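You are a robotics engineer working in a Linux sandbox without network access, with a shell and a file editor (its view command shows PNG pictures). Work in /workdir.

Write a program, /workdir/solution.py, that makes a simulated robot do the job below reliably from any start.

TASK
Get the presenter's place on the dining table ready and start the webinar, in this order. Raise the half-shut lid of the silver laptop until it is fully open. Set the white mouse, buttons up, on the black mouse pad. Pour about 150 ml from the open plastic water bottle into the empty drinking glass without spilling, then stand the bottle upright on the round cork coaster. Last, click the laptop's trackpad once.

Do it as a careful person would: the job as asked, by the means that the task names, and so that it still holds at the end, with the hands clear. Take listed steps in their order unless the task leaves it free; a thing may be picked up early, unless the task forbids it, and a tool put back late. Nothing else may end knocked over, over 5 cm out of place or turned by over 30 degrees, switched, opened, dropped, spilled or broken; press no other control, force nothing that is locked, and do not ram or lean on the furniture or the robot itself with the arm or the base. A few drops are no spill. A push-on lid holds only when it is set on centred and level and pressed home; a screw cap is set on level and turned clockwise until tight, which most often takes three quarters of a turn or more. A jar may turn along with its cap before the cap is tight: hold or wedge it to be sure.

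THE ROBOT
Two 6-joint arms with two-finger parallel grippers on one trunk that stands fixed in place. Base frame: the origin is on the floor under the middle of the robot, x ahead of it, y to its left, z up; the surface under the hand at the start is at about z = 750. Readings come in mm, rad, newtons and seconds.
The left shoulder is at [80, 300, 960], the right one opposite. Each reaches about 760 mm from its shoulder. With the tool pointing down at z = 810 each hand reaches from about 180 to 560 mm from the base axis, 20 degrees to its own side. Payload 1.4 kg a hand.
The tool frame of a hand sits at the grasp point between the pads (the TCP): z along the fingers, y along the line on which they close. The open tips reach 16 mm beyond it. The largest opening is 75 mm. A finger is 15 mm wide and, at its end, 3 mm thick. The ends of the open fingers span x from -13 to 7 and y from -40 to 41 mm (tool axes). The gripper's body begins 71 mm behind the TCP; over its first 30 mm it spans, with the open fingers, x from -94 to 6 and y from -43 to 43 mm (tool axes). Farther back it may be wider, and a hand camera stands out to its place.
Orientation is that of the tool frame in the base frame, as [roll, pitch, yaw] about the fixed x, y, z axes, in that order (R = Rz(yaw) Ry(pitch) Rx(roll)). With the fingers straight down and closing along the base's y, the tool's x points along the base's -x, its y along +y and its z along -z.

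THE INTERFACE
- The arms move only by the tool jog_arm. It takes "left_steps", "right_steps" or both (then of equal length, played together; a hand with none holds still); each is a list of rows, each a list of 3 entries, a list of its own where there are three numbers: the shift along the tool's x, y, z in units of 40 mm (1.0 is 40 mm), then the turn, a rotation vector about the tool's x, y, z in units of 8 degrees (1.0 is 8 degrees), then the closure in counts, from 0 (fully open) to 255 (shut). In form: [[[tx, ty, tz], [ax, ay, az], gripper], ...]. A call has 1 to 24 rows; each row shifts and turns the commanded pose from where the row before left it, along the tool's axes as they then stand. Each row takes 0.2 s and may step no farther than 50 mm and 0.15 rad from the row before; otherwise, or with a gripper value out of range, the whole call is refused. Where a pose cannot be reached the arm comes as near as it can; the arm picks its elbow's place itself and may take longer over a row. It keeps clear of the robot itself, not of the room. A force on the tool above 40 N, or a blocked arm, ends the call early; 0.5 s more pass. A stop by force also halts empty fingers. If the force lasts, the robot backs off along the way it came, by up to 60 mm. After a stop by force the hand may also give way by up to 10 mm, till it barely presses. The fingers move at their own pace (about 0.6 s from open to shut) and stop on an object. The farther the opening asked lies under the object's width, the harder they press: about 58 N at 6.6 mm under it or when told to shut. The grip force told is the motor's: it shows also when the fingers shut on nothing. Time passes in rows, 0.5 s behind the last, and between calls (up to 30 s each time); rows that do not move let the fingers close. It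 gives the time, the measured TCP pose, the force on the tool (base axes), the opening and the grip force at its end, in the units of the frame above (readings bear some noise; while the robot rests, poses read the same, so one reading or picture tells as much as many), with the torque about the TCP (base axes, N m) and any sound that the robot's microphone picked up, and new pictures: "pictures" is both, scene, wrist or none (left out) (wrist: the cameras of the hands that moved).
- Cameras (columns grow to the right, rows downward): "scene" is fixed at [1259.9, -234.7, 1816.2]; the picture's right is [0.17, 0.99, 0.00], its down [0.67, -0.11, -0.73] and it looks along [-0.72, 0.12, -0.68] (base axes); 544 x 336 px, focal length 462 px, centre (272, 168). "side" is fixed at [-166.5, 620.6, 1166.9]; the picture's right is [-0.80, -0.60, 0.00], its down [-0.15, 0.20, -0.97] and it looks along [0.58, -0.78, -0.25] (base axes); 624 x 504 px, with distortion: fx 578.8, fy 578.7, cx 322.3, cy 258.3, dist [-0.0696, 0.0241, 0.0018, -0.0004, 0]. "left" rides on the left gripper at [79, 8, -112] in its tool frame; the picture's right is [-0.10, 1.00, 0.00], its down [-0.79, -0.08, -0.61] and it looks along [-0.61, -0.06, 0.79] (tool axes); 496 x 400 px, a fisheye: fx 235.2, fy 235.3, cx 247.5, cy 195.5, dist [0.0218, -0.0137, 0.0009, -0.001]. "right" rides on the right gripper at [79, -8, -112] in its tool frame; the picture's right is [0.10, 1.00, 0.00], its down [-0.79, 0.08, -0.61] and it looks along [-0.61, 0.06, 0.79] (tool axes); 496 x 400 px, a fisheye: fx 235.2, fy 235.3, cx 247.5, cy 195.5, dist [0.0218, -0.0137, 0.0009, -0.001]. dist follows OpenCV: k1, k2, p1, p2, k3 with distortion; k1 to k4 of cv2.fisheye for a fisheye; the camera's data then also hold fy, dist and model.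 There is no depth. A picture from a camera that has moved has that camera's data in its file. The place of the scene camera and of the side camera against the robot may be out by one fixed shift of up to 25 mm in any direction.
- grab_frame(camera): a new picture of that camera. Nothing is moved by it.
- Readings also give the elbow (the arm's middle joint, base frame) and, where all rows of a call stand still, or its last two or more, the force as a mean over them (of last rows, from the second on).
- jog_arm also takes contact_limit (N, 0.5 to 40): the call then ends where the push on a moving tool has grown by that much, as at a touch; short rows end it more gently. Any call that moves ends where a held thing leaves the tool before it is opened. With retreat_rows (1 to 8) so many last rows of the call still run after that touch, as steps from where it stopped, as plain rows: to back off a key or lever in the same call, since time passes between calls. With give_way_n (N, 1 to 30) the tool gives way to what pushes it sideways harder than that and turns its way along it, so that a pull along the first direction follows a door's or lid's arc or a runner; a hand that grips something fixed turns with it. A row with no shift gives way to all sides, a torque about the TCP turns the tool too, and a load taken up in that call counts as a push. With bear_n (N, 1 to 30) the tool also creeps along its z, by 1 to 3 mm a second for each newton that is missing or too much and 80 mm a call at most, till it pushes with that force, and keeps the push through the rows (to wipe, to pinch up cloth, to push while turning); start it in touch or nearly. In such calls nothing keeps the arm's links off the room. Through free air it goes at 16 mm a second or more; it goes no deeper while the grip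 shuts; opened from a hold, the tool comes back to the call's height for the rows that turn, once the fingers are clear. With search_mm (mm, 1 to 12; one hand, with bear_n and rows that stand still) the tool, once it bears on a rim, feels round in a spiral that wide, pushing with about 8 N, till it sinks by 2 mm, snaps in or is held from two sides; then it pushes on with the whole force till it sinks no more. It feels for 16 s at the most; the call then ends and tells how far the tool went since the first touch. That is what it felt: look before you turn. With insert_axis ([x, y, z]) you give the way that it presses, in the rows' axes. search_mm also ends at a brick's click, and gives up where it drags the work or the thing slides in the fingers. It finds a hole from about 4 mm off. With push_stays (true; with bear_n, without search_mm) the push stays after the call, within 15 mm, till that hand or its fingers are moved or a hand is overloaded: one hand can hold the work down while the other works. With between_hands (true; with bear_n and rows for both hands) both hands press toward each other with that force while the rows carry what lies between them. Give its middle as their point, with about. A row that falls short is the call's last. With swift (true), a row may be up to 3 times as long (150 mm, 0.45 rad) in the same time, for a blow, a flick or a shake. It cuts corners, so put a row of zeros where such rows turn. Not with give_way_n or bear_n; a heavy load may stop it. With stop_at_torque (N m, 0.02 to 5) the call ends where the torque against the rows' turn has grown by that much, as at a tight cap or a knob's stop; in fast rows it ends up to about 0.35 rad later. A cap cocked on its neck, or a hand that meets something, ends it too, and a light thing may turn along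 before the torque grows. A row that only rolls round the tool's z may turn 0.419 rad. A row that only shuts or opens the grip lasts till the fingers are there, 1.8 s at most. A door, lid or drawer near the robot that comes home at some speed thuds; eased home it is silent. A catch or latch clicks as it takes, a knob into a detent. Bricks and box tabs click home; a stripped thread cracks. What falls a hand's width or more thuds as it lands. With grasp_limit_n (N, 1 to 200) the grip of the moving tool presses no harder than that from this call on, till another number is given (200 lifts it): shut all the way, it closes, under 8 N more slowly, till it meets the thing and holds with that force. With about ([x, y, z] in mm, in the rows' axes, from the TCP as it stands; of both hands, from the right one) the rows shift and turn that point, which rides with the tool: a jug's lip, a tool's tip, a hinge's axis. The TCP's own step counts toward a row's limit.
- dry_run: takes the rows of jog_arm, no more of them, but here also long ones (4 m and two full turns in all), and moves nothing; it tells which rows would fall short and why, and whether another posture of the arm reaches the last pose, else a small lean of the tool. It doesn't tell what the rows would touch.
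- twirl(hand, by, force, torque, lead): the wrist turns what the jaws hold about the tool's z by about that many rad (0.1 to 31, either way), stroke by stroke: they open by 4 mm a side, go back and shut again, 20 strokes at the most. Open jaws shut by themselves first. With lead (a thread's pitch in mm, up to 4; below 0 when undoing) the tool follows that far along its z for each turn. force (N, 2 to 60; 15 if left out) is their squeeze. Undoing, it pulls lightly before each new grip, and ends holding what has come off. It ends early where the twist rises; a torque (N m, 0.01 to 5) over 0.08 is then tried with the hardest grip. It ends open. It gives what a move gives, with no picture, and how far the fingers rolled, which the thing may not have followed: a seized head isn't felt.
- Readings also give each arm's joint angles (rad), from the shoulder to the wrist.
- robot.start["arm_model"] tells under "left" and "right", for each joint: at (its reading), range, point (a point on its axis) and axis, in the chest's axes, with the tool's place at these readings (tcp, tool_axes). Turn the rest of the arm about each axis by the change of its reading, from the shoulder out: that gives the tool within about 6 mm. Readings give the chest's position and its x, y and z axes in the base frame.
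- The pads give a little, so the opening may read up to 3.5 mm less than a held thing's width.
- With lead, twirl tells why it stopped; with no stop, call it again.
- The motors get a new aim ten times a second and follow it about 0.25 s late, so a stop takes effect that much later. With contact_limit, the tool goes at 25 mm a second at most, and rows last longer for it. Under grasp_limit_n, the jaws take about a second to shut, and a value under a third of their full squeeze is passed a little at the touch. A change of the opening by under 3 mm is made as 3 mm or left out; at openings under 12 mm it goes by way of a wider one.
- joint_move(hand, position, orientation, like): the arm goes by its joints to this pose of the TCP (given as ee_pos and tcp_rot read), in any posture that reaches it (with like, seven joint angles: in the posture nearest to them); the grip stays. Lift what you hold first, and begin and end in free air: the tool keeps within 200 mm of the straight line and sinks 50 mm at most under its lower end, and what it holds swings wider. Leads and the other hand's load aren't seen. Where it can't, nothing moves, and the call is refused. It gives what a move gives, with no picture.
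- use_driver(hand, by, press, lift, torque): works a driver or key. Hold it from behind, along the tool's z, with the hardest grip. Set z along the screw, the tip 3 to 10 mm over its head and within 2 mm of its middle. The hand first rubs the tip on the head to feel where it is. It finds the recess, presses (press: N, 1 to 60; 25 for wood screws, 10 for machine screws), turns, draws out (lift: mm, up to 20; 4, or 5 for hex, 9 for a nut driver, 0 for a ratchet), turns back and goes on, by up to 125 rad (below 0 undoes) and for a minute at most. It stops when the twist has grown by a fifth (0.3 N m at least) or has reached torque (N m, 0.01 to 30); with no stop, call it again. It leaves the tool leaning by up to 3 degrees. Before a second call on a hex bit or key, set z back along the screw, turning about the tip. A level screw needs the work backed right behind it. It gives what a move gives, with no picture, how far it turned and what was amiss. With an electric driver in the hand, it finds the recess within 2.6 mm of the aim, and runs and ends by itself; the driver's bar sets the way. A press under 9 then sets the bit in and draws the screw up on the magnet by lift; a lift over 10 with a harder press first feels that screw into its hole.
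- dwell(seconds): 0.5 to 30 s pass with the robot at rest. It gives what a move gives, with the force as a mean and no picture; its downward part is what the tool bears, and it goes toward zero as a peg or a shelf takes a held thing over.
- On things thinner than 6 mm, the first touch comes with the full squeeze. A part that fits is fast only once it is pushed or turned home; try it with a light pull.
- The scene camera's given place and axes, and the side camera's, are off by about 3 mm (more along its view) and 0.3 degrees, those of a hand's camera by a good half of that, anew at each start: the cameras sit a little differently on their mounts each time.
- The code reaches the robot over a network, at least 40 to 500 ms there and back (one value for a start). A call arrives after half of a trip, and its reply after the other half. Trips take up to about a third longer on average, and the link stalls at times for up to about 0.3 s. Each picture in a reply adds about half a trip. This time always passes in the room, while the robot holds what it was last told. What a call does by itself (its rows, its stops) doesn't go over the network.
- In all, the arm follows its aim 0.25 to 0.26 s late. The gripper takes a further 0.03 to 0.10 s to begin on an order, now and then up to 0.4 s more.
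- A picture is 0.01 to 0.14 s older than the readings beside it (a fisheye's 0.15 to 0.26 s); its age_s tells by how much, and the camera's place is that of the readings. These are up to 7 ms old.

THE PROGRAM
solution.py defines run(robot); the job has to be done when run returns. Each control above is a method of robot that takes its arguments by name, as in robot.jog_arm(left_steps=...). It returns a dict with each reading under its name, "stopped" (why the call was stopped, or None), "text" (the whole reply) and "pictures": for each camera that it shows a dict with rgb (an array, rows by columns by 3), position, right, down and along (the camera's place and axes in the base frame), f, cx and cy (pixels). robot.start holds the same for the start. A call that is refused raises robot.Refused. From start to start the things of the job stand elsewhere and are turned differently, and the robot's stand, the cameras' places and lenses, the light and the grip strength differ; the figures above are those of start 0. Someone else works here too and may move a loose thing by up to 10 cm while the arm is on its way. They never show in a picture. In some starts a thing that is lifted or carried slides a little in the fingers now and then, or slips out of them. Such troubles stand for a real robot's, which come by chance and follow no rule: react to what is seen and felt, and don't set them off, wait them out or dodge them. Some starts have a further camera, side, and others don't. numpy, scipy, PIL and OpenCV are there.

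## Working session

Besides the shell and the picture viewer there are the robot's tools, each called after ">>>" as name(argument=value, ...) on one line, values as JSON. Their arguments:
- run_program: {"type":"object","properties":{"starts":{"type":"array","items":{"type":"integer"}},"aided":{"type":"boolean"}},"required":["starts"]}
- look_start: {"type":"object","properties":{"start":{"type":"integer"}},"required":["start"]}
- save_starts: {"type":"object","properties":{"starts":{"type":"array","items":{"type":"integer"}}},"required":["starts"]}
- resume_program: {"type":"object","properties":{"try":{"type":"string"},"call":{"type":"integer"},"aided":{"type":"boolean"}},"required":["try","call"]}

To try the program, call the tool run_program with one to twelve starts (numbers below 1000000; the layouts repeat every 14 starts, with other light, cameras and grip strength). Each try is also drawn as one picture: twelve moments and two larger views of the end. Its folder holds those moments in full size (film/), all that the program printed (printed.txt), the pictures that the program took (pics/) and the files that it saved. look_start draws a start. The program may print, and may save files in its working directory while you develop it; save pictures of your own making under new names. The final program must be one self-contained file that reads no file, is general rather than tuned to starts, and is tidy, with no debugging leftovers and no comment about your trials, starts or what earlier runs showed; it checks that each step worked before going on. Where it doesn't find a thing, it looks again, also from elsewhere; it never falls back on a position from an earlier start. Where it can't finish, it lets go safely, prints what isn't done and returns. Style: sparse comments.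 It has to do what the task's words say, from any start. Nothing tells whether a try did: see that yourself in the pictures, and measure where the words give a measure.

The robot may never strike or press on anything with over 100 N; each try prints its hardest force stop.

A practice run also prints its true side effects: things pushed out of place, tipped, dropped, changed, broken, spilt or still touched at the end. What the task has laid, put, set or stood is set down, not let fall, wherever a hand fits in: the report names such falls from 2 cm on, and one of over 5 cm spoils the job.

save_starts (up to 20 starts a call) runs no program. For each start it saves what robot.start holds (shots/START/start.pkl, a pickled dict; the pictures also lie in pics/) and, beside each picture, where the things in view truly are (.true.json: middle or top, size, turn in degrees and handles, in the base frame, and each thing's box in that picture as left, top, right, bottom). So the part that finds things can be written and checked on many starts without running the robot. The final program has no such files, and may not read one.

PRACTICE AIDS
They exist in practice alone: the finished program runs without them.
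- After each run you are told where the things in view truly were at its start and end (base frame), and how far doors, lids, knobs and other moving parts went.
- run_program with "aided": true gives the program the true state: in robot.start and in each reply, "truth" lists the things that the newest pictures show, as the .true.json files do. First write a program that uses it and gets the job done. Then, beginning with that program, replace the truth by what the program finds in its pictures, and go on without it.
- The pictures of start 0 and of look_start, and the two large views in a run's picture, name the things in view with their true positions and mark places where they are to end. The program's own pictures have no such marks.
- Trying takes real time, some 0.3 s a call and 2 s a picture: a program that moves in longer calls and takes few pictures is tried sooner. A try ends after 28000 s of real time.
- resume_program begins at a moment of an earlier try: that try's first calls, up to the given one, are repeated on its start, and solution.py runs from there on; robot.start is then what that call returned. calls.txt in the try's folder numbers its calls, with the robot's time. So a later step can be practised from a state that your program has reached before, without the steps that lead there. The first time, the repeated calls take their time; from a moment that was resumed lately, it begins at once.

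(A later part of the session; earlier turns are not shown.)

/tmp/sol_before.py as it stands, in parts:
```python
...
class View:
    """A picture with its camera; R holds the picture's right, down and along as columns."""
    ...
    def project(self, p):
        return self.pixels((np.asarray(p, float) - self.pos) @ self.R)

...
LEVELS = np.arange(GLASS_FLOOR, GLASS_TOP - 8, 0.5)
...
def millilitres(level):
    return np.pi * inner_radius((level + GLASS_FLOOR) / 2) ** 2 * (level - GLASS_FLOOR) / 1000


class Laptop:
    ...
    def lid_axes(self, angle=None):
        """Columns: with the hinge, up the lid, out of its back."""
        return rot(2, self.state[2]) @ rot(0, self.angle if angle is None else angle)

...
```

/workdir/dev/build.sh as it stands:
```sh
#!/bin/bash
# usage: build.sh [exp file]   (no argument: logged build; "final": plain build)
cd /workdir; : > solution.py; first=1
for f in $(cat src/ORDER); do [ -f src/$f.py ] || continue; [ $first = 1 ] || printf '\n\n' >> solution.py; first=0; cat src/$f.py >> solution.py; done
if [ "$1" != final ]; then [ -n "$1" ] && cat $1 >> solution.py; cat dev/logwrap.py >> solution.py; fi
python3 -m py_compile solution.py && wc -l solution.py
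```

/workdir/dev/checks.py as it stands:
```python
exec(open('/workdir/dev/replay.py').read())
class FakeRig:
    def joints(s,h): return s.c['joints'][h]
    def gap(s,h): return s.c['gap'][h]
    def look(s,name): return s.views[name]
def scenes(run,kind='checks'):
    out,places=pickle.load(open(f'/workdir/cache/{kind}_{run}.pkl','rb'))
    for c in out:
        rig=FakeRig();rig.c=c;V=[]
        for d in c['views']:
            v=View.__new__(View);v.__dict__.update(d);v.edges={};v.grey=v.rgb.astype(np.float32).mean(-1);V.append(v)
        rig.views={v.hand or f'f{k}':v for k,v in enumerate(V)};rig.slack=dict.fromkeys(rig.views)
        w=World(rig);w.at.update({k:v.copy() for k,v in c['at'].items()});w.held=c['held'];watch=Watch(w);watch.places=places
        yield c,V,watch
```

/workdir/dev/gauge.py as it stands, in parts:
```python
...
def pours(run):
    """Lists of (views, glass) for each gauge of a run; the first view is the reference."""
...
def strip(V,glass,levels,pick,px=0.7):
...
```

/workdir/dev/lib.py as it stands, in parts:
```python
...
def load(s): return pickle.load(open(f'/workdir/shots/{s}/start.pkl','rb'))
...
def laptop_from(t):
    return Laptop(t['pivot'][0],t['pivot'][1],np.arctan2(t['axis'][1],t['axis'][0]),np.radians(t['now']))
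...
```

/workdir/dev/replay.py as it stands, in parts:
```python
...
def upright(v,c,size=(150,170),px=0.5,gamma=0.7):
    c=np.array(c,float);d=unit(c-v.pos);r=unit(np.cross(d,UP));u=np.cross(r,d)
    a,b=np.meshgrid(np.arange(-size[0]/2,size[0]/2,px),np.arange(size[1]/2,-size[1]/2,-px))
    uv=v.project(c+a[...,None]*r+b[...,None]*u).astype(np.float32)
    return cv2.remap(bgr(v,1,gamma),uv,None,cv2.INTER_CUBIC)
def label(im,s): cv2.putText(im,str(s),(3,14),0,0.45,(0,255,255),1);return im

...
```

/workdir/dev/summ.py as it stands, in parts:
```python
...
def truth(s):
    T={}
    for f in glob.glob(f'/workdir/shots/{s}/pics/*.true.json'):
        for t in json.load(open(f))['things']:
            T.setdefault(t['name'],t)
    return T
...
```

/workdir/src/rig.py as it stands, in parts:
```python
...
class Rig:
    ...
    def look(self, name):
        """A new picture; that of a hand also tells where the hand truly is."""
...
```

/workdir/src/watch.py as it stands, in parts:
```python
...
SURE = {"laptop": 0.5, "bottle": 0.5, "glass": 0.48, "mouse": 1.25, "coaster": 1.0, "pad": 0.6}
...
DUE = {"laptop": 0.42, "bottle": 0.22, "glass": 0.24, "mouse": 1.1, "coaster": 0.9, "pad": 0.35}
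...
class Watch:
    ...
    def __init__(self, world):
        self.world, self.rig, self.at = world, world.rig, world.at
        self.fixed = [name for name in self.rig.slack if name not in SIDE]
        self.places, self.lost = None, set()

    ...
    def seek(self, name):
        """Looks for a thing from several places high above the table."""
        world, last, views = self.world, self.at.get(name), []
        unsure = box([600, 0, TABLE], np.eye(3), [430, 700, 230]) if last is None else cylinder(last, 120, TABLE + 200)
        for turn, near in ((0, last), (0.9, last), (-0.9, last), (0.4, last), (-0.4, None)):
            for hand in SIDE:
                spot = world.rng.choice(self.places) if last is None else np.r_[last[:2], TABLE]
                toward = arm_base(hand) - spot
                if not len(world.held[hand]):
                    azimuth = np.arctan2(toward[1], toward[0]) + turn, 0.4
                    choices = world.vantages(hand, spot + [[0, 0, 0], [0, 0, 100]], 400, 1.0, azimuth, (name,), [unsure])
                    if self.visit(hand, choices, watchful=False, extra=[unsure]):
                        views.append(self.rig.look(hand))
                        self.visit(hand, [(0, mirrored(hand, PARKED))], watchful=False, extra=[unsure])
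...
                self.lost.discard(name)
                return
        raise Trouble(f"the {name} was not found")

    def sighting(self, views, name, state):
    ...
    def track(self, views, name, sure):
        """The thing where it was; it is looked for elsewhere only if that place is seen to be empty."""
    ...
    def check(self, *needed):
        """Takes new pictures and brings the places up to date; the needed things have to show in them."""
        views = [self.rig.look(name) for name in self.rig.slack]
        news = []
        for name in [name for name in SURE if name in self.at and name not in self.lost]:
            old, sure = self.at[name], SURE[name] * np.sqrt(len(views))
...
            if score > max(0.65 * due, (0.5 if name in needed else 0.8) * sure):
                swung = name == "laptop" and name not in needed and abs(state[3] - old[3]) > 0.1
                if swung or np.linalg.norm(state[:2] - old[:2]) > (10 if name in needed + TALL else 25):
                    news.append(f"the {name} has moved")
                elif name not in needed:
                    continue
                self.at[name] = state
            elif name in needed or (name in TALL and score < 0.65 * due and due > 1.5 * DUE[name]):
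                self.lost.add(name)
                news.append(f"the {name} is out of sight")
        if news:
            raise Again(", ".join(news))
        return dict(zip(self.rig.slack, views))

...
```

View /workdir/runs/027_start106/film.png

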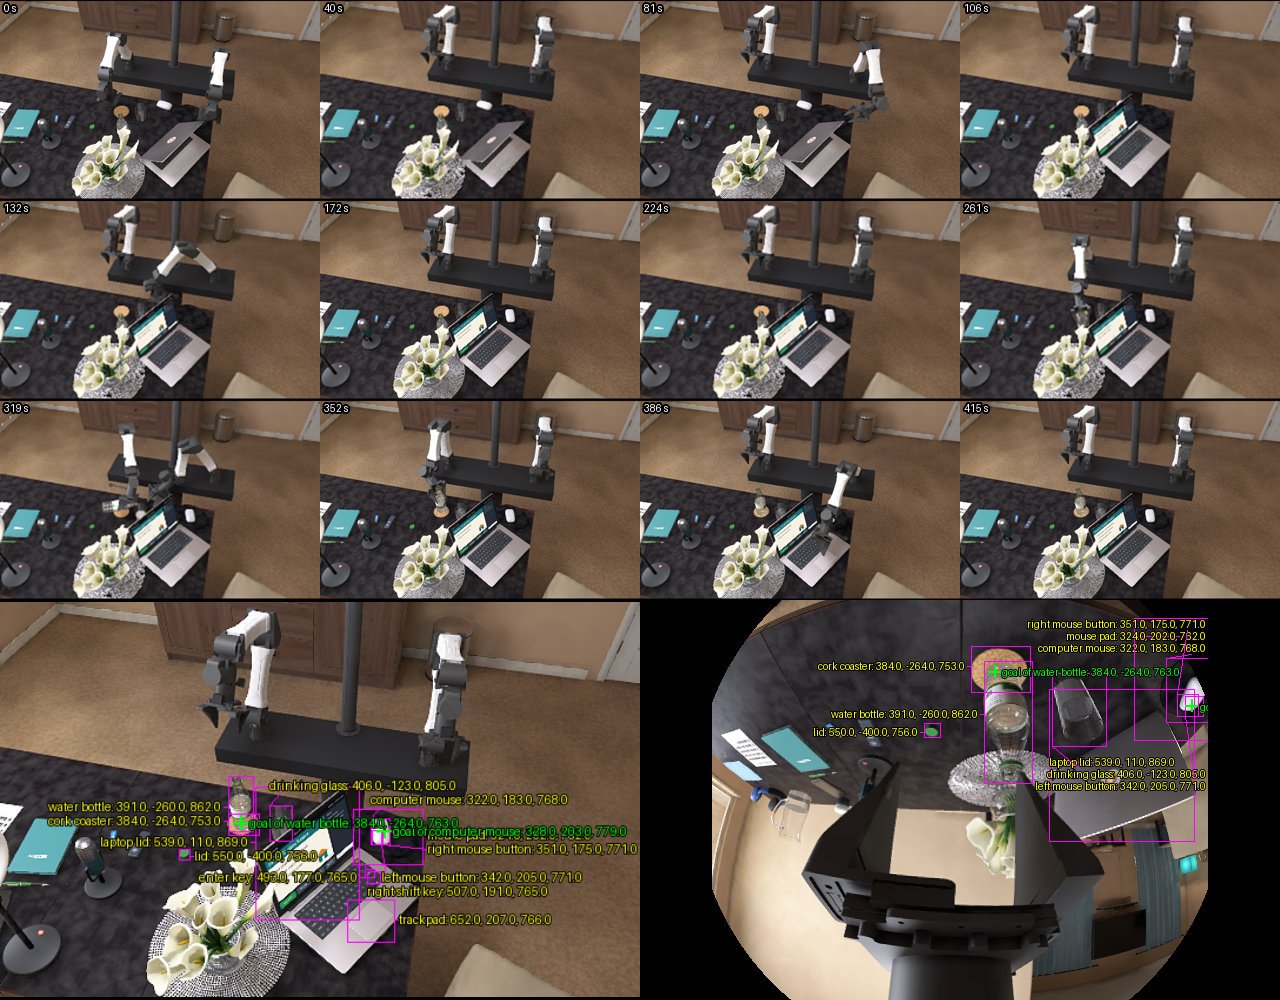

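```bash
cd /workdir && export OMP_NUM_THREADS=1 OPENBLAS_NUM_THREADS=1 && cat > dev/h2.py <<'E'
# margins of all needed things in the cached checks
exec(open('/workdir/dev/checks.py').read())
import collections
M=collections.defaultdict(list)
for run in sys.argv[1:]:
    for c,V,watch in scenes(run):
        for name in c['needed']:
            if name in watch.at:
                sure=SURE[name]*np.sqrt(len(V));s=watch.track(V,name,sure);M[name].append((round(s.score/max(.65*s.due,.5*sure),1),round(s.due/DUE[name],1),run[-3:],c['call']))
for n,m in M.items(): print(n,len(m),[tuple(float(x) if isinstance(x,np.floating) else x for x in k) for k in sorted(set(m))[:7]])
E
ls cache | grep checks_ | sed 's/checks_//;s/.pkl//' | grep -E '^02[567]' | xargs -P2 -n10 python3 dev/h2.py
```

```text
laptop 75 [(1.7, 3.1, '105', 42), (1.8, 3.0, '105', 49), (1.8, 3.4, '103', 42), (1.8, 3.6, '108', 42), (1.9, 3.5, '108', 48), (2.0, 3.2, '105', 36), (2.0, 3.4, '103', 48)]
mouse 40 [(2.3, 2.8, '107', 90), (2.4, 2.1, '104', 93), (2.4, 2.2, '106', 84), (2.4, 2.2, '106', 88), (2.4, 2.4, '104', 83), (2.4, 2.7, '107', 83), (2.5, 2.2, '102', 90)]
pad 20 [(1.5, 2.4, '104', 107), (1.6, 2.2, '106', 100), (1.6, 2.4, '104', 98), (1.7, 2.1, '109', 94), (1.7, 2.2, '106', 98), (1.8, 3.4, '104', 69), (1.8, 3.4, '104', 79)]
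glass 31 [(0.5, 3.2, '104', 158), (0.6, 3.1, '104', 184), (1.6, 2.1, '104', 171), (1.6, 2.4, '104', 166), (1.7, 2.6, '106', 165), (1.8, 2.4, '107', 175), (1.8, 3.0, '106', 160)]
bottle 41 [(1.4, 2.7, '108', 144), (1.6, 3.1, '108', 135), (1.7, 2.8, '109', 128), (1.8, 2.8, '107', 139), (1.9, 2.6, '109', 110), (2.0, 2.7, '107', 119), (2.1, 2.9, '106', 132)]
coaster 19 [(0.1, 0.2, '104', 249), (0.1, 0.2, '104', 264), (0.1, 0.2, '104', 279), (0.1, 0.2, '104', 294), (0.1, 0.2, '104', 309), (0.1, 0.2, '104', 324), (0.1, 0.2, '104', 339)]
laptop 96 [(1.6, 2.8, 't56', 61), (1.6, 2.8, 't56', 279), (1.6, 2.9, 't56', 285), (1.6, 3.3, 't61', 42), (1.6, 3.3, 't61', 48), (1.7, 3.1, 't56', 67), (1.7, 3.4, 't56', 50)]
mouse 37 [(1.7, 1.2, 't64', 78), (1.8, 1.1, '100', 74), (2.1, 2.5, 't43', 84), (2.2, 1.6, 't64', 93), (2.2, 4.0, 't61', 90), (2.3, 1.6, 't59', 74), (2.3, 1.6, 't64', 84)]
pad 19 [(1.1, 2.8, '100', 74), (1.7, 1.7, 't44', 102), (1.7, 2.0, '101', 104), (1.7, 2.0, 't59', 96), (1.7, 2.1, 't56', 109), (1.7, 2.1, 't64', 105), (1.8, 2.7, 't61', 104)]
glass 33 [(1.1, 1.4, 't64', 173), (1.3, 1.7, 't64', 168), (1.4, 2.6, 't56', 176), (1.6, 2.9, 't56', 171), (2.0, 2.7, 't44', 120), (2.0, 2.8, 't66', 164), (2.0, 3.0, 't66', 115)]
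bottle 36 [(1.8, 2.8, 't64', 123), (1.9, 3.0, 't64', 146), (2.0, 2.5, 't43', 134), (2.0, 2.5, 't61', 272), (2.1, 2.6, 't43', 127), (2.1, 3.0, 't66', 133), (2.1, 3.1, 't46', 265)]
coaster 9 [(1.7, 1.4, 't64', 246), (2.5, 1.5, 't46', 245), (2.6, 1.8, '101', 277), (2.9, 3.0, 't43', 252), (3.0, 2.2, 't59', 300), (3.1, 2.6, 't66', 238), (3.2, 2.5, 't61', 253)]
```

```bash
cd /workdir && export OMP_NUM_THREADS=1 OPENBLAS_NUM_THREADS=1 && python3 - <<'E'
p='/workdir/src/watch.py';s=open(p).read()
s=s.replace("self.places, self.lost = None, set()","self.places, self.lost, self.spare = None, set(), []")
s=s.replace('''                self.lost.discard(name)
                return
''','''                self.lost.discard(name)
                self.spare += views
                return
''')
s=s.replace('''        """Looks for a thing from several places high above the table."""''','''        """Looks for a thing from several places high above the table; the pictures also serve the next check."""''')
s=s.replace('''        views = [self.rig.look(name) for name in self.rig.slack]
        news = []
''','''        views = [self.rig.look(name) for name in self.rig.slack] + self.spare
        news, self.spare = [], []
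''')
open(p,'w').write(s)
E
sed -n 36,125p src/watch.py
```

```text
            raise Trouble("the table top was not made out")
        rig.slack.update((name, view.slack) for name, view in zip(self.fixed[::-1], views[::-1]))
        grid = GRID[::4, ::4]
        on_table = cv2.blur(bare_table(views, grid).astype(np.float32), (21, 21)) > 0.25
        in_reach = np.min([np.linalg.norm(grid - arm_base(hand), axis=-1) for hand in SIDE], 0) < 850
        self.places = grid[on_table & in_reach & (grid[..., 0] > 170)]
        self.lost = {name for name in SURE if not self.find(views, name)}

    def candidates(self, views, name, near=None):
        places = self.places if near is None else self.places[np.linalg.norm(self.places[:, :2] - near[:2], axis=1) < 135]
        if name in TALL:
            places = places[self.world.cover(name)(places[:, None] + np.outer([20, 100], UP)).min(1) > 22]
        found = search_laptop(views, 0.87 if near is None else near[3]) if name == "laptop" else search(views, name, places)
        return [self.sighting(views, name, state) for state in found]

    def find(self, views, name, near=None):
        best = max(self.candidates(views, name, near), key=lambda s: s.even)
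        if best.even < EVEN[name] * np.sqrt(len(views)):
            return False
        self.at[name] = best.state
        return True

    def seek(self, name):
        """Looks for a thing from several places high above the table; the pictures also serve the next check."""
        world, last, views = self.world, self.at.get(name), []
        unsure = box([600, 0, TABLE], np.eye(3), [430, 700, 230]) if last is None else cylinder(last, 120, TABLE + 200)
        for turn, near in ((0, last), (0.9, last), (-0.9, last), (0.4, last), (-0.4, None)):
            for hand in SIDE:
                spot = world.rng.choice(self.places) if last is None else np.r_[last[:2], TABLE]
                toward = arm_base(hand) - spot
                if not len(world.held[hand]):
                    azimuth = np.arctan2(toward[1], toward[0]) + turn, 0.4
                    choices = world.vantages(hand, spot + [[0, 0, 0], [0, 0, 100]], 400, 1.0, azimuth, (name,), [unsure])
                    if self.visit(hand, choices, watchful=False, extra=[unsure]):
                        views.append(self.rig.look(hand))
                        self.visit(hand, [(0, mirrored(hand, PARKED))], watchful=False, extra=[unsure])
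            if views and self.find(views + [self.rig.look(camera) for camera in self.fixed], name, near):
                self.lost.discard(name)
                self.spare += views
                return
        raise Trouble(f"the {name} was not found")

    def sighting(self, views, name, state):
        """The support for a state and what would be due to it, both without the hidden parts of the outline."""
        scores = shown = 0.0
        for view in views:
            outline = OUTLINE[name](view.pos, state[None])
            points = outline[0][0]
            reach = np.linalg.norm(view.pos - points, axis=1)[:, None, None]
            line = points[:, None] + (view.pos - points)[:, None] * np.minimum(np.arange(8, 600, 14)[:, None] / reach, 0.95)
            clear = (self.world.cover(name, view.hand)(line).min(1) > 4) & (view.sample(view.free, points, True) > 0)
            scores = scores + outline_scores(view, outline, 0.7)[0] * clear
            shown += clear.mean()
        return Sighting(scores.mean(), np.sort(scores)[:len(scores) * 2 // 3].mean(), DUE[name] * shown, state)

    def track(self, views, name, sure):
        """The thing where it was; it is looked for elsewhere only if that place is seen to be empty."""
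        old = self.at[name]
        starts = [old, likeliest_lid(views, old)] if name == "laptop" else [old]
        best = max((self.sighting(views, name, refine(views, name, start, 3)) for start in starts), key=lambda s: s.score)
        if best.score < best.due:
            rivals = [s for s in self.candidates(views, name, old) if s.score > max(s.due, 0.8 * sure, 1.5 * best.score)]
            best = max([best] + rivals, key=lambda s: s.score)
        return best

    def check(self, *needed):
        """Takes new pictures and brings the places up to date; the needed things have to show in them."""
        views = [self.rig.look(name) for name in self.rig.slack] + self.spare
        news, self.spare = [], []
        for name in [name for name in SURE if name in self.at and name not in self.lost]:
            old, sure = self.at[name], SURE[name] * np.sqrt(len(views))
            score, _, due, state = self.track(views, name, sure)
            if score > max(0.65 * due, (0.5 if name in needed else 0.8) * sure):
                swung = name == "laptop" and name not in needed and abs(state[3] - old[3]) > 0.1
                if swung or np.linalg.norm(state[:2] - old[:2]) > (10 if name in needed + TALL else 25):
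                    news.append(f"the {name} has moved")
                elif name not in needed:
                    continue
                self.at[name] = state
            elif name in needed or (name in TALL and score < 0.65 * due and due > 1.5 * DUE[name]):
                self.lost.add(name)
                news.append(f"the {name} is out of sight")
        if news:
            raise Again(", ".join(news))
        return dict(zip(self.rig.slack, views))

    def glide(self, hand, path, speed=170.0, **options):
        stopped = self.rig.glide(hand, path, speed, **options)
        if stopped:
            raise Again(stopped)
```

```bash
cd /workdir && dev/build.sh && cat > dev/verify.py <<'E'
# per run: the glass in the last gauge picture (red ring: 150 ml), the glass in a later picture, the screen at the end
exec(open('/workdir/dev/gauge.py').read().split("if __name__")[0])
ims=[];L150=np.interp(150,millilitres(LEVELS),LEVELS)
for run in sorted(os.path.basename(p) for a in sys.argv[1:] for p in glob.glob('runs/'+a)):
    P=pours(run) if os.path.exists(f'runs/{run}/notes.pkl') else []
    tiles=[]
    if P:
        V,glass=P[-1];a=strip(V,glass,[L150]*len(V),[len(V)-1],0.8)[0];a[:18]=0;tiles.append(label(a,run[9:]))
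    else: tiles.append(label(np.zeros((207,120,3),np.uint8),run[9:]))
    f=cv2.imread(sorted(glob.glob(f'runs/{run}/film/*.png'))[-1]);log=pickle.load(open(f'runs/{run}/log.pkl','rb'))
    v=View(log[0][2]['pictures']['scene']);v.rgb=cv2.resize(f,(v.w,v.h))[:,:,::-1]
    L=laptop_from(truth(int(run.split('start')[1])%14)['laptop lid']);h=tiles[0].shape[0]
    a,b=np.meshgrid(np.linspace(-1,1,130)*185,np.linspace(250,0,h//2));ax=L.lid_axes(np.radians(107))
    uv=v.project(L.hinge-a[...,None]*ax[:,0]+b[...,None]*ax[:,1]).astype(np.float32)
    top=cv2.remap(bgr(v),uv,None,cv2.INTER_CUBIC)
    low=cv2.resize(upright(v,glass+[0,0,55],(160,130),1),(130,h-h//2)) if P else np.zeros((h-h//2,130,3),np.uint8)
    ims.append(np.hstack(tiles+[np.vstack([top,low])]))
while len(ims)%min(len(ims),6): ims.append(0*ims[0])
n=min(len(ims),6);cv2.imwrite('view/a.png',np.vstack([np.hstack(ims[k:k+n]) for k in range(0,len(ims),n)]))
E
python3 dev/verify.py '027_*'
```

```text
1825 solution.py
```

View /workdir/view/a.png

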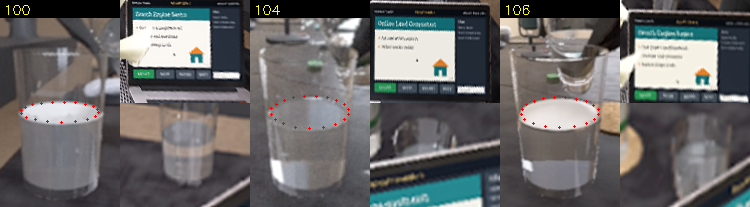

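>>> run_program(starts=[110,111,112,113,114,115,116,117,118,119,120,121])

```text
start 110: the program ran to its end; ended at 475 s after 306 calls; force stops 0; side effects: none; picture: runs/028_start110/film.png
truly, at the start (base frame, mm): laptop lid middle [646.0, 111.0, 847.0], turned to 44.8 degrees (shut 0.0, open 105.0); computer mouse middle [351.0, -46.0, 764.0], turned -114.0 degrees; mouse pad middle [374.0, 202.0, 762.0], turned 0.0 degrees; water bottle middle [543.0, -122.0, 856.0], turned 72.0 degrees; drinking glass middle [319.0, -156.0, 805.0], turned -31.0 degrees; cork coaster middle [561.0, -316.0, 753.0], turned 85.0 degrees; trackpad middle [701.0, 209.0, 765.0], slid to -0.0 (shut 0.0, open 1.0); right arrow key middle [556.0, 215.0, 764.0], slid to -0.0 (shut 0.0, open 2.0); backslash key middle [528.0, 165.0, 764.0], slid to -0.0 (shut 0.0, open 2.0); enter key middle [543.0, 178.0, 764.0], slid to -0.0 (shut 0.0, open 2.0); right shift key middle [557.0, 192.0, 764.0], slid to -0.0 (shut 0.0, open 2.0); delete key middle [523.0, 145.0, 764.0], slid to -0.0 (shut 0.0, open 2.0); down arrow key middle [573.0, 205.0, 764.0], slid to -0.0 (shut 0.0, open 2.0); power key middle [510.0, 133.0, 764.0], slid to -0.0 (shut 0.0, open 2.0); right bracket key middle [545.0, 155.0, 764.0], slid to -0.0 (shut 0.0, open 2.0); quote key middle [566.0, 165.0, 764.0], slid to -0.0 (shut 0.0, open 2.0)
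truly, at the end (base frame, mm): laptop lid middle [587.0, 7.0, 868.0], turned to 109.4 degrees (shut 0.0, open 105.0); computer mouse middle [369.0, 181.0, 768.0], turned -89.0 degrees; mouse pad middle [374.0, 202.0, 762.0], turned 0.0 degrees; water bottle middle [562.0, -317.0, 862.0], turned 40.0 degrees; drinking glass middle [319.0, -156.0, 805.0], turned -31.0 degrees; cork coaster middle [561.0, -316.0, 753.0], turned 85.0 degrees; trackpad middle [701.0, 207.0, 766.0], slid to -0.0 (shut 0.0, open 1.0); left mouse button middle [394.0, 197.0, 771.0], slid to -0.0 (shut 0.0, open 1.0); right mouse button middle [395.0, 166.0, 771.0], slid to -0.0 (shut 0.0, open 1.0); delete key middle [522.0, 144.0, 765.0], slid to -0.0 (shut 0.0, open 2.0); enter key middle [543.0, 176.0, 765.0], slid to -0.0 (shut 0.0, open 2.0); right shift key middle [557.0, 191.0, 765.0], slid to -0.0 (shut 0.0, open 2.0); louder key middle [527.0, 122.0, 765.0], slid to -0.0 (shut 0.0, open 2.0)
truly, parts that move: laptop lid turns from 0 (shut) to 105 (open) degrees: 44.8 at the start, 44.8 to 109.4 on the way, 109.4 at the end; trackpad slides from 0 (shut) to 1 (open) mm: -0 at the start, -0 to 1 on the way, -0 at the end; right arrow key slides from 0 (shut) to 2 (open) mm: -0 at the start, -0 to -0 on the way, -0 at the end; backslash key slides from 0 (shut) to 2 (open) mm: -0 at the start, -0 to -0 on the way, -0 at the end; enter key slides from 0 (shut) to 2 (open) mm: -0 at the start, -0 to -0 on the way, -0 at the end; right shift key slides from 0 (shut) to 2 (open) mm: -0 at the start, -0 to -0 on the way, -0 at the end; delete key slides from 0 (shut) to 2 (open) mm: -0 at the start, -0 to -0 on the way, -0 at the end; down arrow key slides from 0 (shut) to 2 (open) mm: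 -0 at the start, -0 to -0 on the way, -0 at the end
All done, with about 144 ml in the glass.

start 111: the program ran to its end; ended at 409 s after 308 calls; force stops 0; side effects: none; picture: runs/028_start111/film.png
truly, at the start (base frame, mm): laptop lid middle [646.0, 161.0, 847.0], turned to 44.8 degrees (shut 0.0, open 105.0); computer mouse middle [347.0, 22.0, 764.0], turned -86.0 degrees; mouse pad middle [374.0, 252.0, 762.0], turned 0.0 degrees; water bottle middle [556.0, -56.0, 856.0], turned -10.0 degrees; drinking glass middle [355.0, -73.0, 805.0], turned 137.0 degrees; cork coaster middle [334.0, -254.0, 753.0], turned -7.0 degrees; trackpad middle [701.0, 259.0, 765.0], slid to -0.0 (shut 0.0, open 1.0); backslash key middle [528.0, 215.0, 764.0], slid to -0.0 (shut 0.0, open 2.0); right arrow key middle [556.0, 265.0, 764.0], slid to -0.0 (shut 0.0, open 2.0); enter key middle [543.0, 228.0, 764.0], slid to -0.0 (shut 0.0, open 2.0); right shift key middle [557.0, 242.0, 764.0], slid to -0.0 (shut 0.0, open 2.0); right bracket key middle [545.0, 205.0, 764.0], slid to -0.0 (shut 0.0, open 2.0); down arrow key middle [573.0, 255.0, 764.0], slid to -0.0 (shut 0.0, open 2.0); quote key middle [566.0, 215.0, 764.0], slid to -0.0 (shut 0.0, open 2.0); up arrow key middle [589.0, 246.0, 764.0], slid to -0.0 (shut 0.0, open 2.0); slash key middle [584.0, 227.0, 764.0], slid to -0.0 (shut 0.0, open 2.0)
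truly, at the end (base frame, mm): laptop lid middle [588.0, 60.0, 869.0], turned to 107.4 degrees (shut 0.0, open 105.0); computer mouse middle [371.0, 231.0, 768.0], turned -89.0 degrees; mouse pad middle [374.0, 252.0, 762.0], turned 0.0 degrees; water bottle middle [339.0, -256.0, 862.0], turned 12.0 degrees; drinking glass middle [355.0, -73.0, 805.0], turned 137.0 degrees; cork coaster middle [334.0, -254.0, 753.0], turned -7.0 degrees; trackpad middle [701.0, 257.0, 766.0], slid to -0.0 (shut 0.0, open 1.0); left mouse button middle [397.0, 246.0, 771.0], slid to -0.0 (shut 0.0, open 1.0); right mouse button middle [397.0, 215.0, 771.0], slid to -0.0 (shut 0.0, open 1.0); power key middle [510.0, 182.0, 765.0], slid to -0.0 (shut 0.0, open 2.0); delete key middle [522.0, 194.0, 765.0], slid to -0.0 (shut 0.0, open 2.0); enter key middle [543.0, 227.0, 765.0], slid to -0.0 (shut 0.0, open 2.0); right arrow key middle [556.0, 264.0, 765.0], slid to -0.0 (shut 0.0, open 2.0); louder key middle [527.0, 172.0, 765.0], slid to -0.0 (shut 0.0, open 2.0); right bracket key middle [544.0, 204.0, 765.0], slid to -0.0 (shut 0.0, open 2.0); right shift key middle [557.0, 241.0, 765.0], slid to -0.0 (shut 0.0, open 2.0)
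truly, parts that move: laptop lid turns from 0 (shut) to 105 (open) degrees: 44.8 at the start, 44.8 to 107.4 on the way, 107.4 at the end; trackpad slides from 0 (shut) to 1 (open) mm: -0 at the start, -0 to 1 on the way, -0 at the end; backslash key slides from 0 (shut) to 2 (open) mm: -0 at the start, -0 to -0 on the way, -0 at the end; right arrow key slides from 0 (shut) to 2 (open) mm: -0 at the start, -0 to -0 on the way, -0 at the end; enter key slides from 0 (shut) to 2 (open) mm: -0 at the start, -0 to -0 on the way, -0 at the end; right shift key slides from 0 (shut) to 2 (open) mm: -0 at the start, -0 to -0 on the way, -0 at the end; right bracket key slides from 0 (shut) to 2 (open) mm: -0 at the start, -0 to -0 on the way, -0 at the end; down arrow key slides from 0 (shut) to 2 (open) mm: -0 at the start, -0 to -0 on the way, -0 at the end
All done, with about 148 ml in the glass.

start 112: the program ran to its end; ended at 421 s after 302 calls; force stops 0; side effects: none; picture: runs/028_start112/film.png
truly, at the start (base frame, mm): laptop lid middle [596.0, 61.0, 847.0], turned to 44.8 degrees (shut 0.0, open 105.0); computer mouse middle [275.0, -55.0, 764.0], turned -47.0 degrees; mouse pad middle [324.0, 152.0, 762.0], turned 0.0 degrees; water bottle middle [566.0, -298.0, 856.0], turned -83.0 degrees; drinking glass middle [282.0, -175.0, 805.0], turned 102.0 degrees; cork coaster middle [371.0, -409.0, 753.0], turned -109.0 degrees; trackpad middle [651.0, 159.0, 765.0], slid to -0.0 (shut 0.0, open 1.0); right arrow key middle [506.0, 165.0, 764.0], slid to -0.0 (shut 0.0, open 2.0); down arrow key middle [523.0, 155.0, 764.0], slid to -0.0 (shut 0.0, open 2.0); right shift key middle [507.0, 142.0, 764.0], slid to -0.0 (shut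 0.0, open 2.0); enter key middle [493.0, 128.0, 764.0], slid to -0.0 (shut 0.0, open 2.0); backslash key middle [478.0, 115.0, 764.0], slid to -0.0 (shut 0.0, open 2.0); up arrow key middle [539.0, 146.0, 764.0], slid to -0.0 (shut 0.0, open 2.0); lid middle [550.0, -450.0, 756.0], turned 0.0 degrees; right bracket key middle [495.0, 105.0, 764.0], slid to -0.0 (shut 0.0, open 2.0); delete key middle [473.0, 95.0, 764.0], slid to -0.0 (shut 0.0, open 2.0)
truly, at the end (base frame, mm): laptop lid middle [539.0, -39.0, 869.0], turned to 107.0 degrees (shut 0.0, open 105.0); computer mouse middle [318.0, 135.0, 768.0], turned -75.0 degrees; mouse pad middle [324.0, 152.0, 762.0], turned 0.0 degrees; water bottle middle [360.0, -419.0, 862.0], turned -75.0 degrees; drinking glass middle [282.0, -175.0, 805.0], turned 102.0 degrees; cork coaster middle [371.0, -409.0, 753.0], turned -109.0 degrees; trackpad middle [651.0, 157.0, 766.0], slid to -0.0 (shut 0.0, open 1.0); left mouse button middle [339.0, 157.0, 771.0], slid to -0.0 (shut 0.0, open 1.0); right mouse button middle [347.0, 127.0, 771.0], slid to -0.0 (shut 0.0, open 1.0); right arrow key middle [506.0, 164.0, 765.0], slid to -0.0 (shut 0.0, open 2.0); backslash key middle [478.0, 114.0, 765.0], slid to -0.0 (shut 0.0, open 2.0); enter key middle [493.0, 127.0, 765.0], slid to -0.0 (shut 0.0, open 2.0); right shift key middle [507.0, 141.0, 765.0], slid to -0.0 (shut 0.0, open 2.0); delete key middle [472.0, 95.0, 765.0], slid to -0.0 (shut 0.0, open 2.0); down arrow key middle [523.0, 154.0, 765.0], slid to -0.0 (shut 0.0, open 2.0); power key middle [460.0, 82.0, 765.0], slid to -0.0 (shut 0.0, open 2.0)
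truly, parts that move: laptop lid turns from 0 (shut) to 105 (open) degrees: 44.8 at the start, 44.8 to 107 on the way, 107 at the end; trackpad slides from 0 (shut) to 1 (open) mm: -0 at the start, -0 to 1 on the way, -0 at the end; right arrow key slides from 0 (shut) to 2 (open) mm: -0 at the start, -0 to -0 on the way, -0 at the end; down arrow key slides from 0 (shut) to 2 (open) mm: -0 at the start, -0 to -0 on the way, -0 at the end; right shift key slides from 0 (shut) to 2 (open) mm: -0 at the start, -0 to -0 on the way, -0 at the end; enter key slides from 0 (shut) to 2 (open) mm: -0 at the start, -0 to -0 on the way, -0 at the end; backslash key slides from 0 (shut) to 2 (open) mm: -0 at the start, -0 to -0 on the way, -0 at the end; up arrow key slides from 0 (shut) to 2 (open) mm: -0 at the start, -0 to -0 on the way, -0 at the end
Trying anew to stand the bottle on the coaster: the bottle has moved
All done, with about 145 ml in the glass.

start 113: the program ran to its end; ended at 375 s after 307 calls; force stops 0; side effects: none; picture: runs/028_start113/film.png
truly, at the start (base frame, mm): laptop lid middle [626.0, 288.0, 847.0], turned to 44.8 degrees (shut 0.0, open 105.0); computer mouse middle [474.0, -14.0, 764.0], turned 156.0 degrees; mouse pad middle [370.0, 160.0, 762.0], turned 45.0 degrees; water bottle middle [735.0, 30.0, 856.0], turned 84.0 degrees; drinking glass middle [614.0, -158.0, 805.0], turned 171.0 degrees; cork coaster middle [758.0, -232.0, 753.0], turned 105.0 degrees; trackpad middle [596.0, 396.0, 765.0], slid to -0.0 (shut 0.0, open 1.0); right arrow key middle [489.0, 298.0, 764.0], slid to -0.0 (shut 0.0, open 2.0); right shift key middle [505.0, 282.0, 764.0], slid to -0.0 (shut 0.0, open 2.0); down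 arrow key middle [507.0, 303.0, 764.0], slid to -0.0 (shut 0.0, open 2.0); enter key middle [506.0, 262.0, 764.0], slid to -0.0 (shut 0.0, open 2.0); backslash key middle [504.0, 242.0, 764.0], slid to -0.0 (shut 0.0, open 2.0); up arrow key middle [526.0, 308.0, 764.0], slid to -0.0 (shut 0.0, open 2.0); delete key middle [514.0, 225.0, 764.0], slid to -0.0 (shut 0.0, open 2.0); right bracket key middle [523.0, 247.0, 764.0], slid to -0.0 (shut 0.0, open 2.0); quote key middle [531.0, 270.0, 764.0], slid to -0.0 (shut 0.0, open 2.0)
truly, at the end (base frame, mm): laptop lid middle [657.0, 176.0, 869.0], turned to 107.5 degrees (shut 0.0, open 105.0); computer mouse middle [377.0, 148.0, 768.0], turned 135.0 degrees; mouse pad middle [370.0, 160.0, 762.0], turned 45.0 degrees; water bottle middle [754.0, -231.0, 862.0], turned 83.0 degrees; drinking glass middle [614.0, -158.0, 805.0], turned 171.0 degrees; cork coaster middle [758.0, -232.0, 753.0], turned 105.0 degrees; trackpad middle [597.0, 395.0, 766.0], slid to -0.0 (shut 0.0, open 1.0); right mouse button middle [347.0, 141.0, 771.0], slid to -0.0 (shut 0.0, open 1.0); left mouse button middle [370.0, 119.0, 771.0], slid to -0.0 (shut 0.0, open 1.0); right arrow key middle [490.0, 296.0, 765.0], slid to -0.0 (shut 0.0, open 2.0); down arrow key middle [508.0, 301.0, 765.0], slid to -0.0 (shut 0.0, open 2.0); right shift key middle [506.0, 281.0, 765.0], slid to -0.0 (shut 0.0, open 2.0); enter key middle [507.0, 261.0, 765.0], slid to -0.0 (shut 0.0, open 2.0); backslash key middle [505.0, 241.0, 765.0], slid to -0.0 (shut 0.0, open 2.0); up arrow key middle [527.0, 307.0, 765.0], slid to -0.0 (shut 0.0, open 2.0); delete key middle [515.0, 224.0, 765.0], slid to -0.0 (shut 0.0, open 2.0)
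truly, parts that move: laptop lid turns from 0 (shut) to 105 (open) degrees: 44.8 at the start, 44.8 to 107.5 on the way, 107.5 at the end; trackpad slides from 0 (shut) to 1 (open) mm: -0 at the start, -0 to 1 on the way, -0 at the end; right arrow key slides from 0 (shut) to 2 (open) mm: -0 at the start, -0 to -0 on the way, -0 at the end; right shift key slides from 0 (shut) to 2 (open) mm: -0 at the start, -0 to -0 on the way, -0 at the end; down arrow key slides from 0 (shut) to 2 (open) mm: -0 at the start, -0 to -0 on the way, -0 at the end; enter key slides from 0 (shut) to 2 (open) mm: -0 at the start, -0 to -0 on the way, -0 at the end; backslash key slides from 0 (shut) to 2 (open) mm: -0 at the start, -0 to -0 on the way, -0 at the end; up arrow key slides from 0 (shut) to 2 (open) mm: -0 at the start, -0 to -0 on the way, -0 at the end
All done, with about 148 ml in the glass.

start 114: the program ran to its end; ended at 446 s after 333 calls; force stops 0; side effects: none; picture: runs/028_start114/film.png
truly, at the start (base frame, mm): laptop lid middle [546.0, 161.0, 847.0], turned to 44.8 degrees (shut 0.0, open 105.0); computer mouse middle [240.0, 8.0, 764.0], turned 126.0 degrees; mouse pad middle [274.0, 252.0, 762.0], turned 0.0 degrees; water bottle middle [451.0, -99.0, 856.0], turned 70.0 degrees; drinking glass middle [242.0, -152.0, 805.0], turned -115.0 degrees; cork coaster middle [348.0, -339.0, 753.0], turned 43.0 degrees; trackpad middle [601.0, 259.0, 765.0], slid to -0.0 (shut 0.0, open 1.0); lid middle [500.0, -350.0, 756.0], turned 0.0 degrees; backslash key middle [428.0, 215.0, 764.0], slid to -0.0 (shut 0.0, open 2.0); right arrow key middle [456.0, 265.0, 764.0], slid to -0.0 (shut 0.0, open 2.0); enter key middle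 [443.0, 228.0, 764.0], slid to -0.0 (shut 0.0, open 2.0); right shift key middle [457.0, 242.0, 764.0], slid to -0.0 (shut 0.0, open 2.0); down arrow key middle [473.0, 255.0, 764.0], slid to -0.0 (shut 0.0, open 2.0); quote key middle [466.0, 215.0, 764.0], slid to -0.0 (shut 0.0, open 2.0); up arrow key middle [489.0, 246.0, 764.0], slid to -0.0 (shut 0.0, open 2.0); slash key middle [484.0, 227.0, 764.0], slid to -0.0 (shut 0.0, open 2.0)
truly, at the end (base frame, mm): laptop lid middle [489.0, 60.0, 869.0], turned to 107.4 degrees (shut 0.0, open 105.0); computer mouse middle [271.0, 235.0, 768.0], turned 105.0 degrees; mouse pad middle [274.0, 252.0, 762.0], turned 0.0 degrees; water bottle middle [349.0, -335.0, 862.0], turned 26.0 degrees; drinking glass middle [242.0, -152.0, 805.0], turned -115.0 degrees; cork coaster middle [348.0, -339.0, 753.0], turned 43.0 degrees; trackpad middle [601.0, 257.0, 766.0], slid to -0.0 (shut 0.0, open 1.0); right mouse button middle [242.0, 244.0, 771.0], slid to -0.0 (shut 0.0, open 1.0); left mouse button middle [250.0, 214.0, 771.0], slid to -0.0 (shut 0.0, open 1.0); backslash key middle [427.0, 214.0, 765.0], slid to -0.0 (shut 0.0, open 2.0); delete key middle [422.0, 195.0, 765.0], slid to -0.0 (shut 0.0, open 2.0); right arrow key middle [456.0, 264.0, 765.0], slid to -0.0 (shut 0.0, open 2.0); enter key middle [443.0, 227.0, 765.0], slid to -0.0 (shut 0.0, open 2.0); right shift key middle [457.0, 241.0, 765.0], slid to -0.0 (shut 0.0, open 2.0); right bracket key middle [444.0, 204.0, 765.0], slid to -0.0 (shut 0.0, open 2.0); down arrow key middle [473.0, 254.0, 765.0], slid to -0.0 (shut 0.0, open 2.0)
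truly, parts that move: laptop lid turns from 0 (shut) to 105 (open) degrees: 44.8 at the start, 44.8 to 107.4 on the way, 107.4 at the end; trackpad slides from 0 (shut) to 1 (open) mm: -0 at the start, -0 to 1 on the way, -0 at the end; backslash key slides from 0 (shut) to 2 (open) mm: -0 at the start, -0 to -0 on the way, -0 at the end; right arrow key slides from 0 (shut) to 2 (open) mm: -0 at the start, -0 to -0 on the way, -0 at the end; enter key slides from 0 (shut) to 2 (open) mm: -0 at the start, -0 to -0 on the way, -0 at the end; right shift key slides from 0 (shut) to 2 (open) mm: -0 at the start, -0 to -0 on the way, -0 at the end; down arrow key slides from 0 (shut) to 2 (open) mm: -0 at the start, -0 to -0 on the way, -0 at the end; quote key slides from 0 (shut) to 2 (open) mm: -0 at the start, -0 to -0 on the way, -0 at the end
Trying anew to stand the bottle on the coaster: the bottle is not over its place
All done, with about 147 ml in the glass.

start 115: the program ran to its end; ended at 377 s after 306 calls; force stops 0; side effects: none; picture: runs/028_start115/film.png
truly, at the start (base frame, mm): laptop lid middle [596.0, 111.0, 846.0], turned to 44.6 degrees (shut 0.0, open 105.0); computer mouse middle [271.0, -9.0, 764.0], turned 160.0 degrees; mouse pad middle [324.0, 202.0, 762.0], turned 0.0 degrees; water bottle middle [470.0, -98.0, 856.0], turned 155.0 degrees; drinking glass middle [464.0, -214.0, 805.0], turned -171.0 degrees; cork coaster middle [412.0, -329.0, 753.0], turned 5.0 degrees; trackpad middle [651.0, 209.0, 765.0], slid to -0.0 (shut 0.0, open 1.0); right arrow key middle [506.0, 215.0, 764.0], slid to -0.0 (shut 0.0, open 2.0); right shift key middle [507.0, 192.0, 764.0], slid to -0.0 (shut 0.0, open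 2.0); enter key middle [493.0, 178.0, 764.0], slid to -0.0 (shut 0.0, open 2.0); down arrow key middle [523.0, 205.0, 764.0], slid to -0.0 (shut 0.0, open 2.0); backslash key middle [478.0, 165.0, 764.0], slid to -0.0 (shut 0.0, open 2.0); delete key middle [473.0, 145.0, 764.0], slid to -0.0 (shut 0.0, open 2.0); right bracket key middle [495.0, 155.0, 764.0], slid to -0.0 (shut 0.0, open 2.0); up arrow key middle [539.0, 196.0, 764.0], slid to -0.0 (shut 0.0, open 2.0); quote key middle [516.0, 165.0, 764.0], slid to -0.0 (shut 0.0, open 2.0)
truly, at the end (base frame, mm): laptop lid middle [539.0, 10.0, 869.0], turned to 107.3 degrees (shut 0.0, open 105.0); computer mouse middle [318.0, 182.0, 768.0], turned -73.0 degrees; mouse pad middle [324.0, 202.0, 762.0], turned 0.0 degrees; water bottle middle [414.0, -332.0, 862.0], turned -157.0 degrees; drinking glass middle [464.0, -214.0, 805.0], turned -171.0 degrees; cork coaster middle [412.0, -329.0, 753.0], turned 5.0 degrees; trackpad middle [651.0, 207.0, 766.0], slid to -0.0 (shut 0.0, open 1.0); left mouse button middle [338.0, 204.0, 771.0], slid to -0.0 (shut 0.0, open 1.0); right mouse button middle [347.0, 174.0, 771.0], slid to -0.0 (shut 0.0, open 1.0); backslash key middle [477.0, 164.0, 765.0], slid to -0.0 (shut 0.0, open 2.0); right arrow key middle [506.0, 214.0, 765.0], slid to -0.0 (shut 0.0, open 2.0); enter key middle [493.0, 177.0, 765.0], slid to -0.0 (shut 0.0, open 2.0); power key middle [460.0, 132.0, 765.0], slid to -0.0 (shut 0.0, open 2.0); delete key middle [472.0, 145.0, 765.0], slid to -0.0 (shut 0.0, open 2.0); right shift key middle [507.0, 191.0, 765.0], slid to -0.0 (shut 0.0, open 2.0); right bracket key middle [494.0, 154.0, 765.0], slid to -0.0 (shut 0.0, open 2.0)
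truly, parts that move: laptop lid turns from 0 (shut) to 105 (open) degrees: 44.6 at the start, 44.6 to 107.3 on the way, 107.3 at the end; trackpad slides from 0 (shut) to 1 (open) mm: -0 at the start, -0 to 1 on the way, -0 at the end; right arrow key slides from 0 (shut) to 2 (open) mm: -0 at the start, -0 to -0 on the way, -0 at the end; right shift key slides from 0 (shut) to 2 (open) mm: -0 at the start, -0 to -0 on the way, -0 at the end; enter key slides from 0 (shut) to 2 (open) mm: -0 at the start, -0 to -0 on the way, -0 at the end; down arrow key slides from 0 (shut) to 2 (open) mm: -0 at the start, -0 to -0 on the way, -0 at the end; backslash key slides from 0 (shut) to 2 (open) mm: -0 at the start, -0 to -0 on the way, -0 at the end; delete key slides from 0 (shut) to 2 (open) mm: -0 at the start, -0 to -0 on the way, -0 at the end
All done, with about 150 ml in the glass.

start 116: the program ran to its end; ended at 352 s after 302 calls; force stops 0; side effects: none; picture: runs/028_start116/film.png
truly, at the start (base frame, mm): laptop lid middle [646.0, 111.0, 847.0], turned to 44.8 degrees (shut 0.0, open 105.0); computer mouse middle [326.0, -26.0, 764.0], turned -59.0 degrees; mouse pad middle [374.0, 202.0, 762.0], turned 0.0 degrees; water bottle middle [532.0, -190.0, 856.0], turned 126.0 degrees; drinking glass middle [340.0, -179.0, 805.0], turned 161.0 degrees; cork coaster middle [349.0, -312.0, 753.0], turned 30.0 degrees; trackpad middle [701.0, 209.0, 765.0], slid to -0.0 (shut 0.0, open 1.0); right arrow key middle [556.0, 215.0, 764.0], slid to -0.0 (shut 0.0, open 2.0); delete key middle [523.0, 145.0, 764.0], slid to -0.0 (shut 0.0, open 2.0); lid middle [600.0, -400.0, 756.0], turned 0.0 degrees; right mouse button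 middle [356.0, -26.0, 767.0], slid to -0.0 (shut 0.0, open 1.0); mouse wheel middle [348.0, -13.0, 768.0], turned to 0.0 degrees (shut 0.0, open 360.0); left mouse button middle [340.0, 1.0, 767.0], slid to -0.0 (shut 0.0, open 1.0); laptop middle [667.0, 149.0, 758.0], turned 151.0 degrees; slide clicker middle [600.0, -550.0, 759.0], turned 0.0 degrees; clicker back button middle [606.0, -550.0, 768.0], slid to -0.0 (shut 0.0, open 2.0)
truly, at the end (base frame, mm): laptop lid middle [588.0, 10.0, 869.0], turned to 107.5 degrees (shut 0.0, open 105.0); computer mouse middle [369.0, 185.0, 768.0], turned 105.0 degrees; mouse pad middle [374.0, 202.0, 762.0], turned 0.0 degrees; water bottle middle [354.0, -313.0, 862.0], turned 136.0 degrees; drinking glass middle [340.0, -179.0, 805.0], turned 161.0 degrees; cork coaster middle [349.0, -312.0, 753.0], turned 30.0 degrees; trackpad middle [701.0, 207.0, 766.0], slid to -0.0 (shut 0.0, open 1.0); right mouse button middle [341.0, 193.0, 771.0], slid to -0.0 (shut 0.0, open 1.0); left mouse button middle [349.0, 163.0, 771.0], slid to -0.0 (shut 0.0, open 1.0); backslash key middle [527.0, 163.0, 765.0], slid to -0.0 (shut 0.0, open 2.0); right arrow key middle [556.0, 213.0, 765.0], slid to -0.0 (shut 0.0, open 2.0); delete key middle [522.0, 144.0, 765.0], slid to -0.0 (shut 0.0, open 2.0); enter key middle [543.0, 176.0, 765.0], slid to -0.0 (shut 0.0, open 2.0); right shift key middle [557.0, 191.0, 765.0], slid to -0.0 (shut 0.0, open 2.0); right bracket key middle [544.0, 154.0, 765.0], slid to -0.0 (shut 0.0, open 2.0); down arrow key middle [572.0, 204.0, 765.0], slid to -0.0 (shut 0.0, open 2.0)
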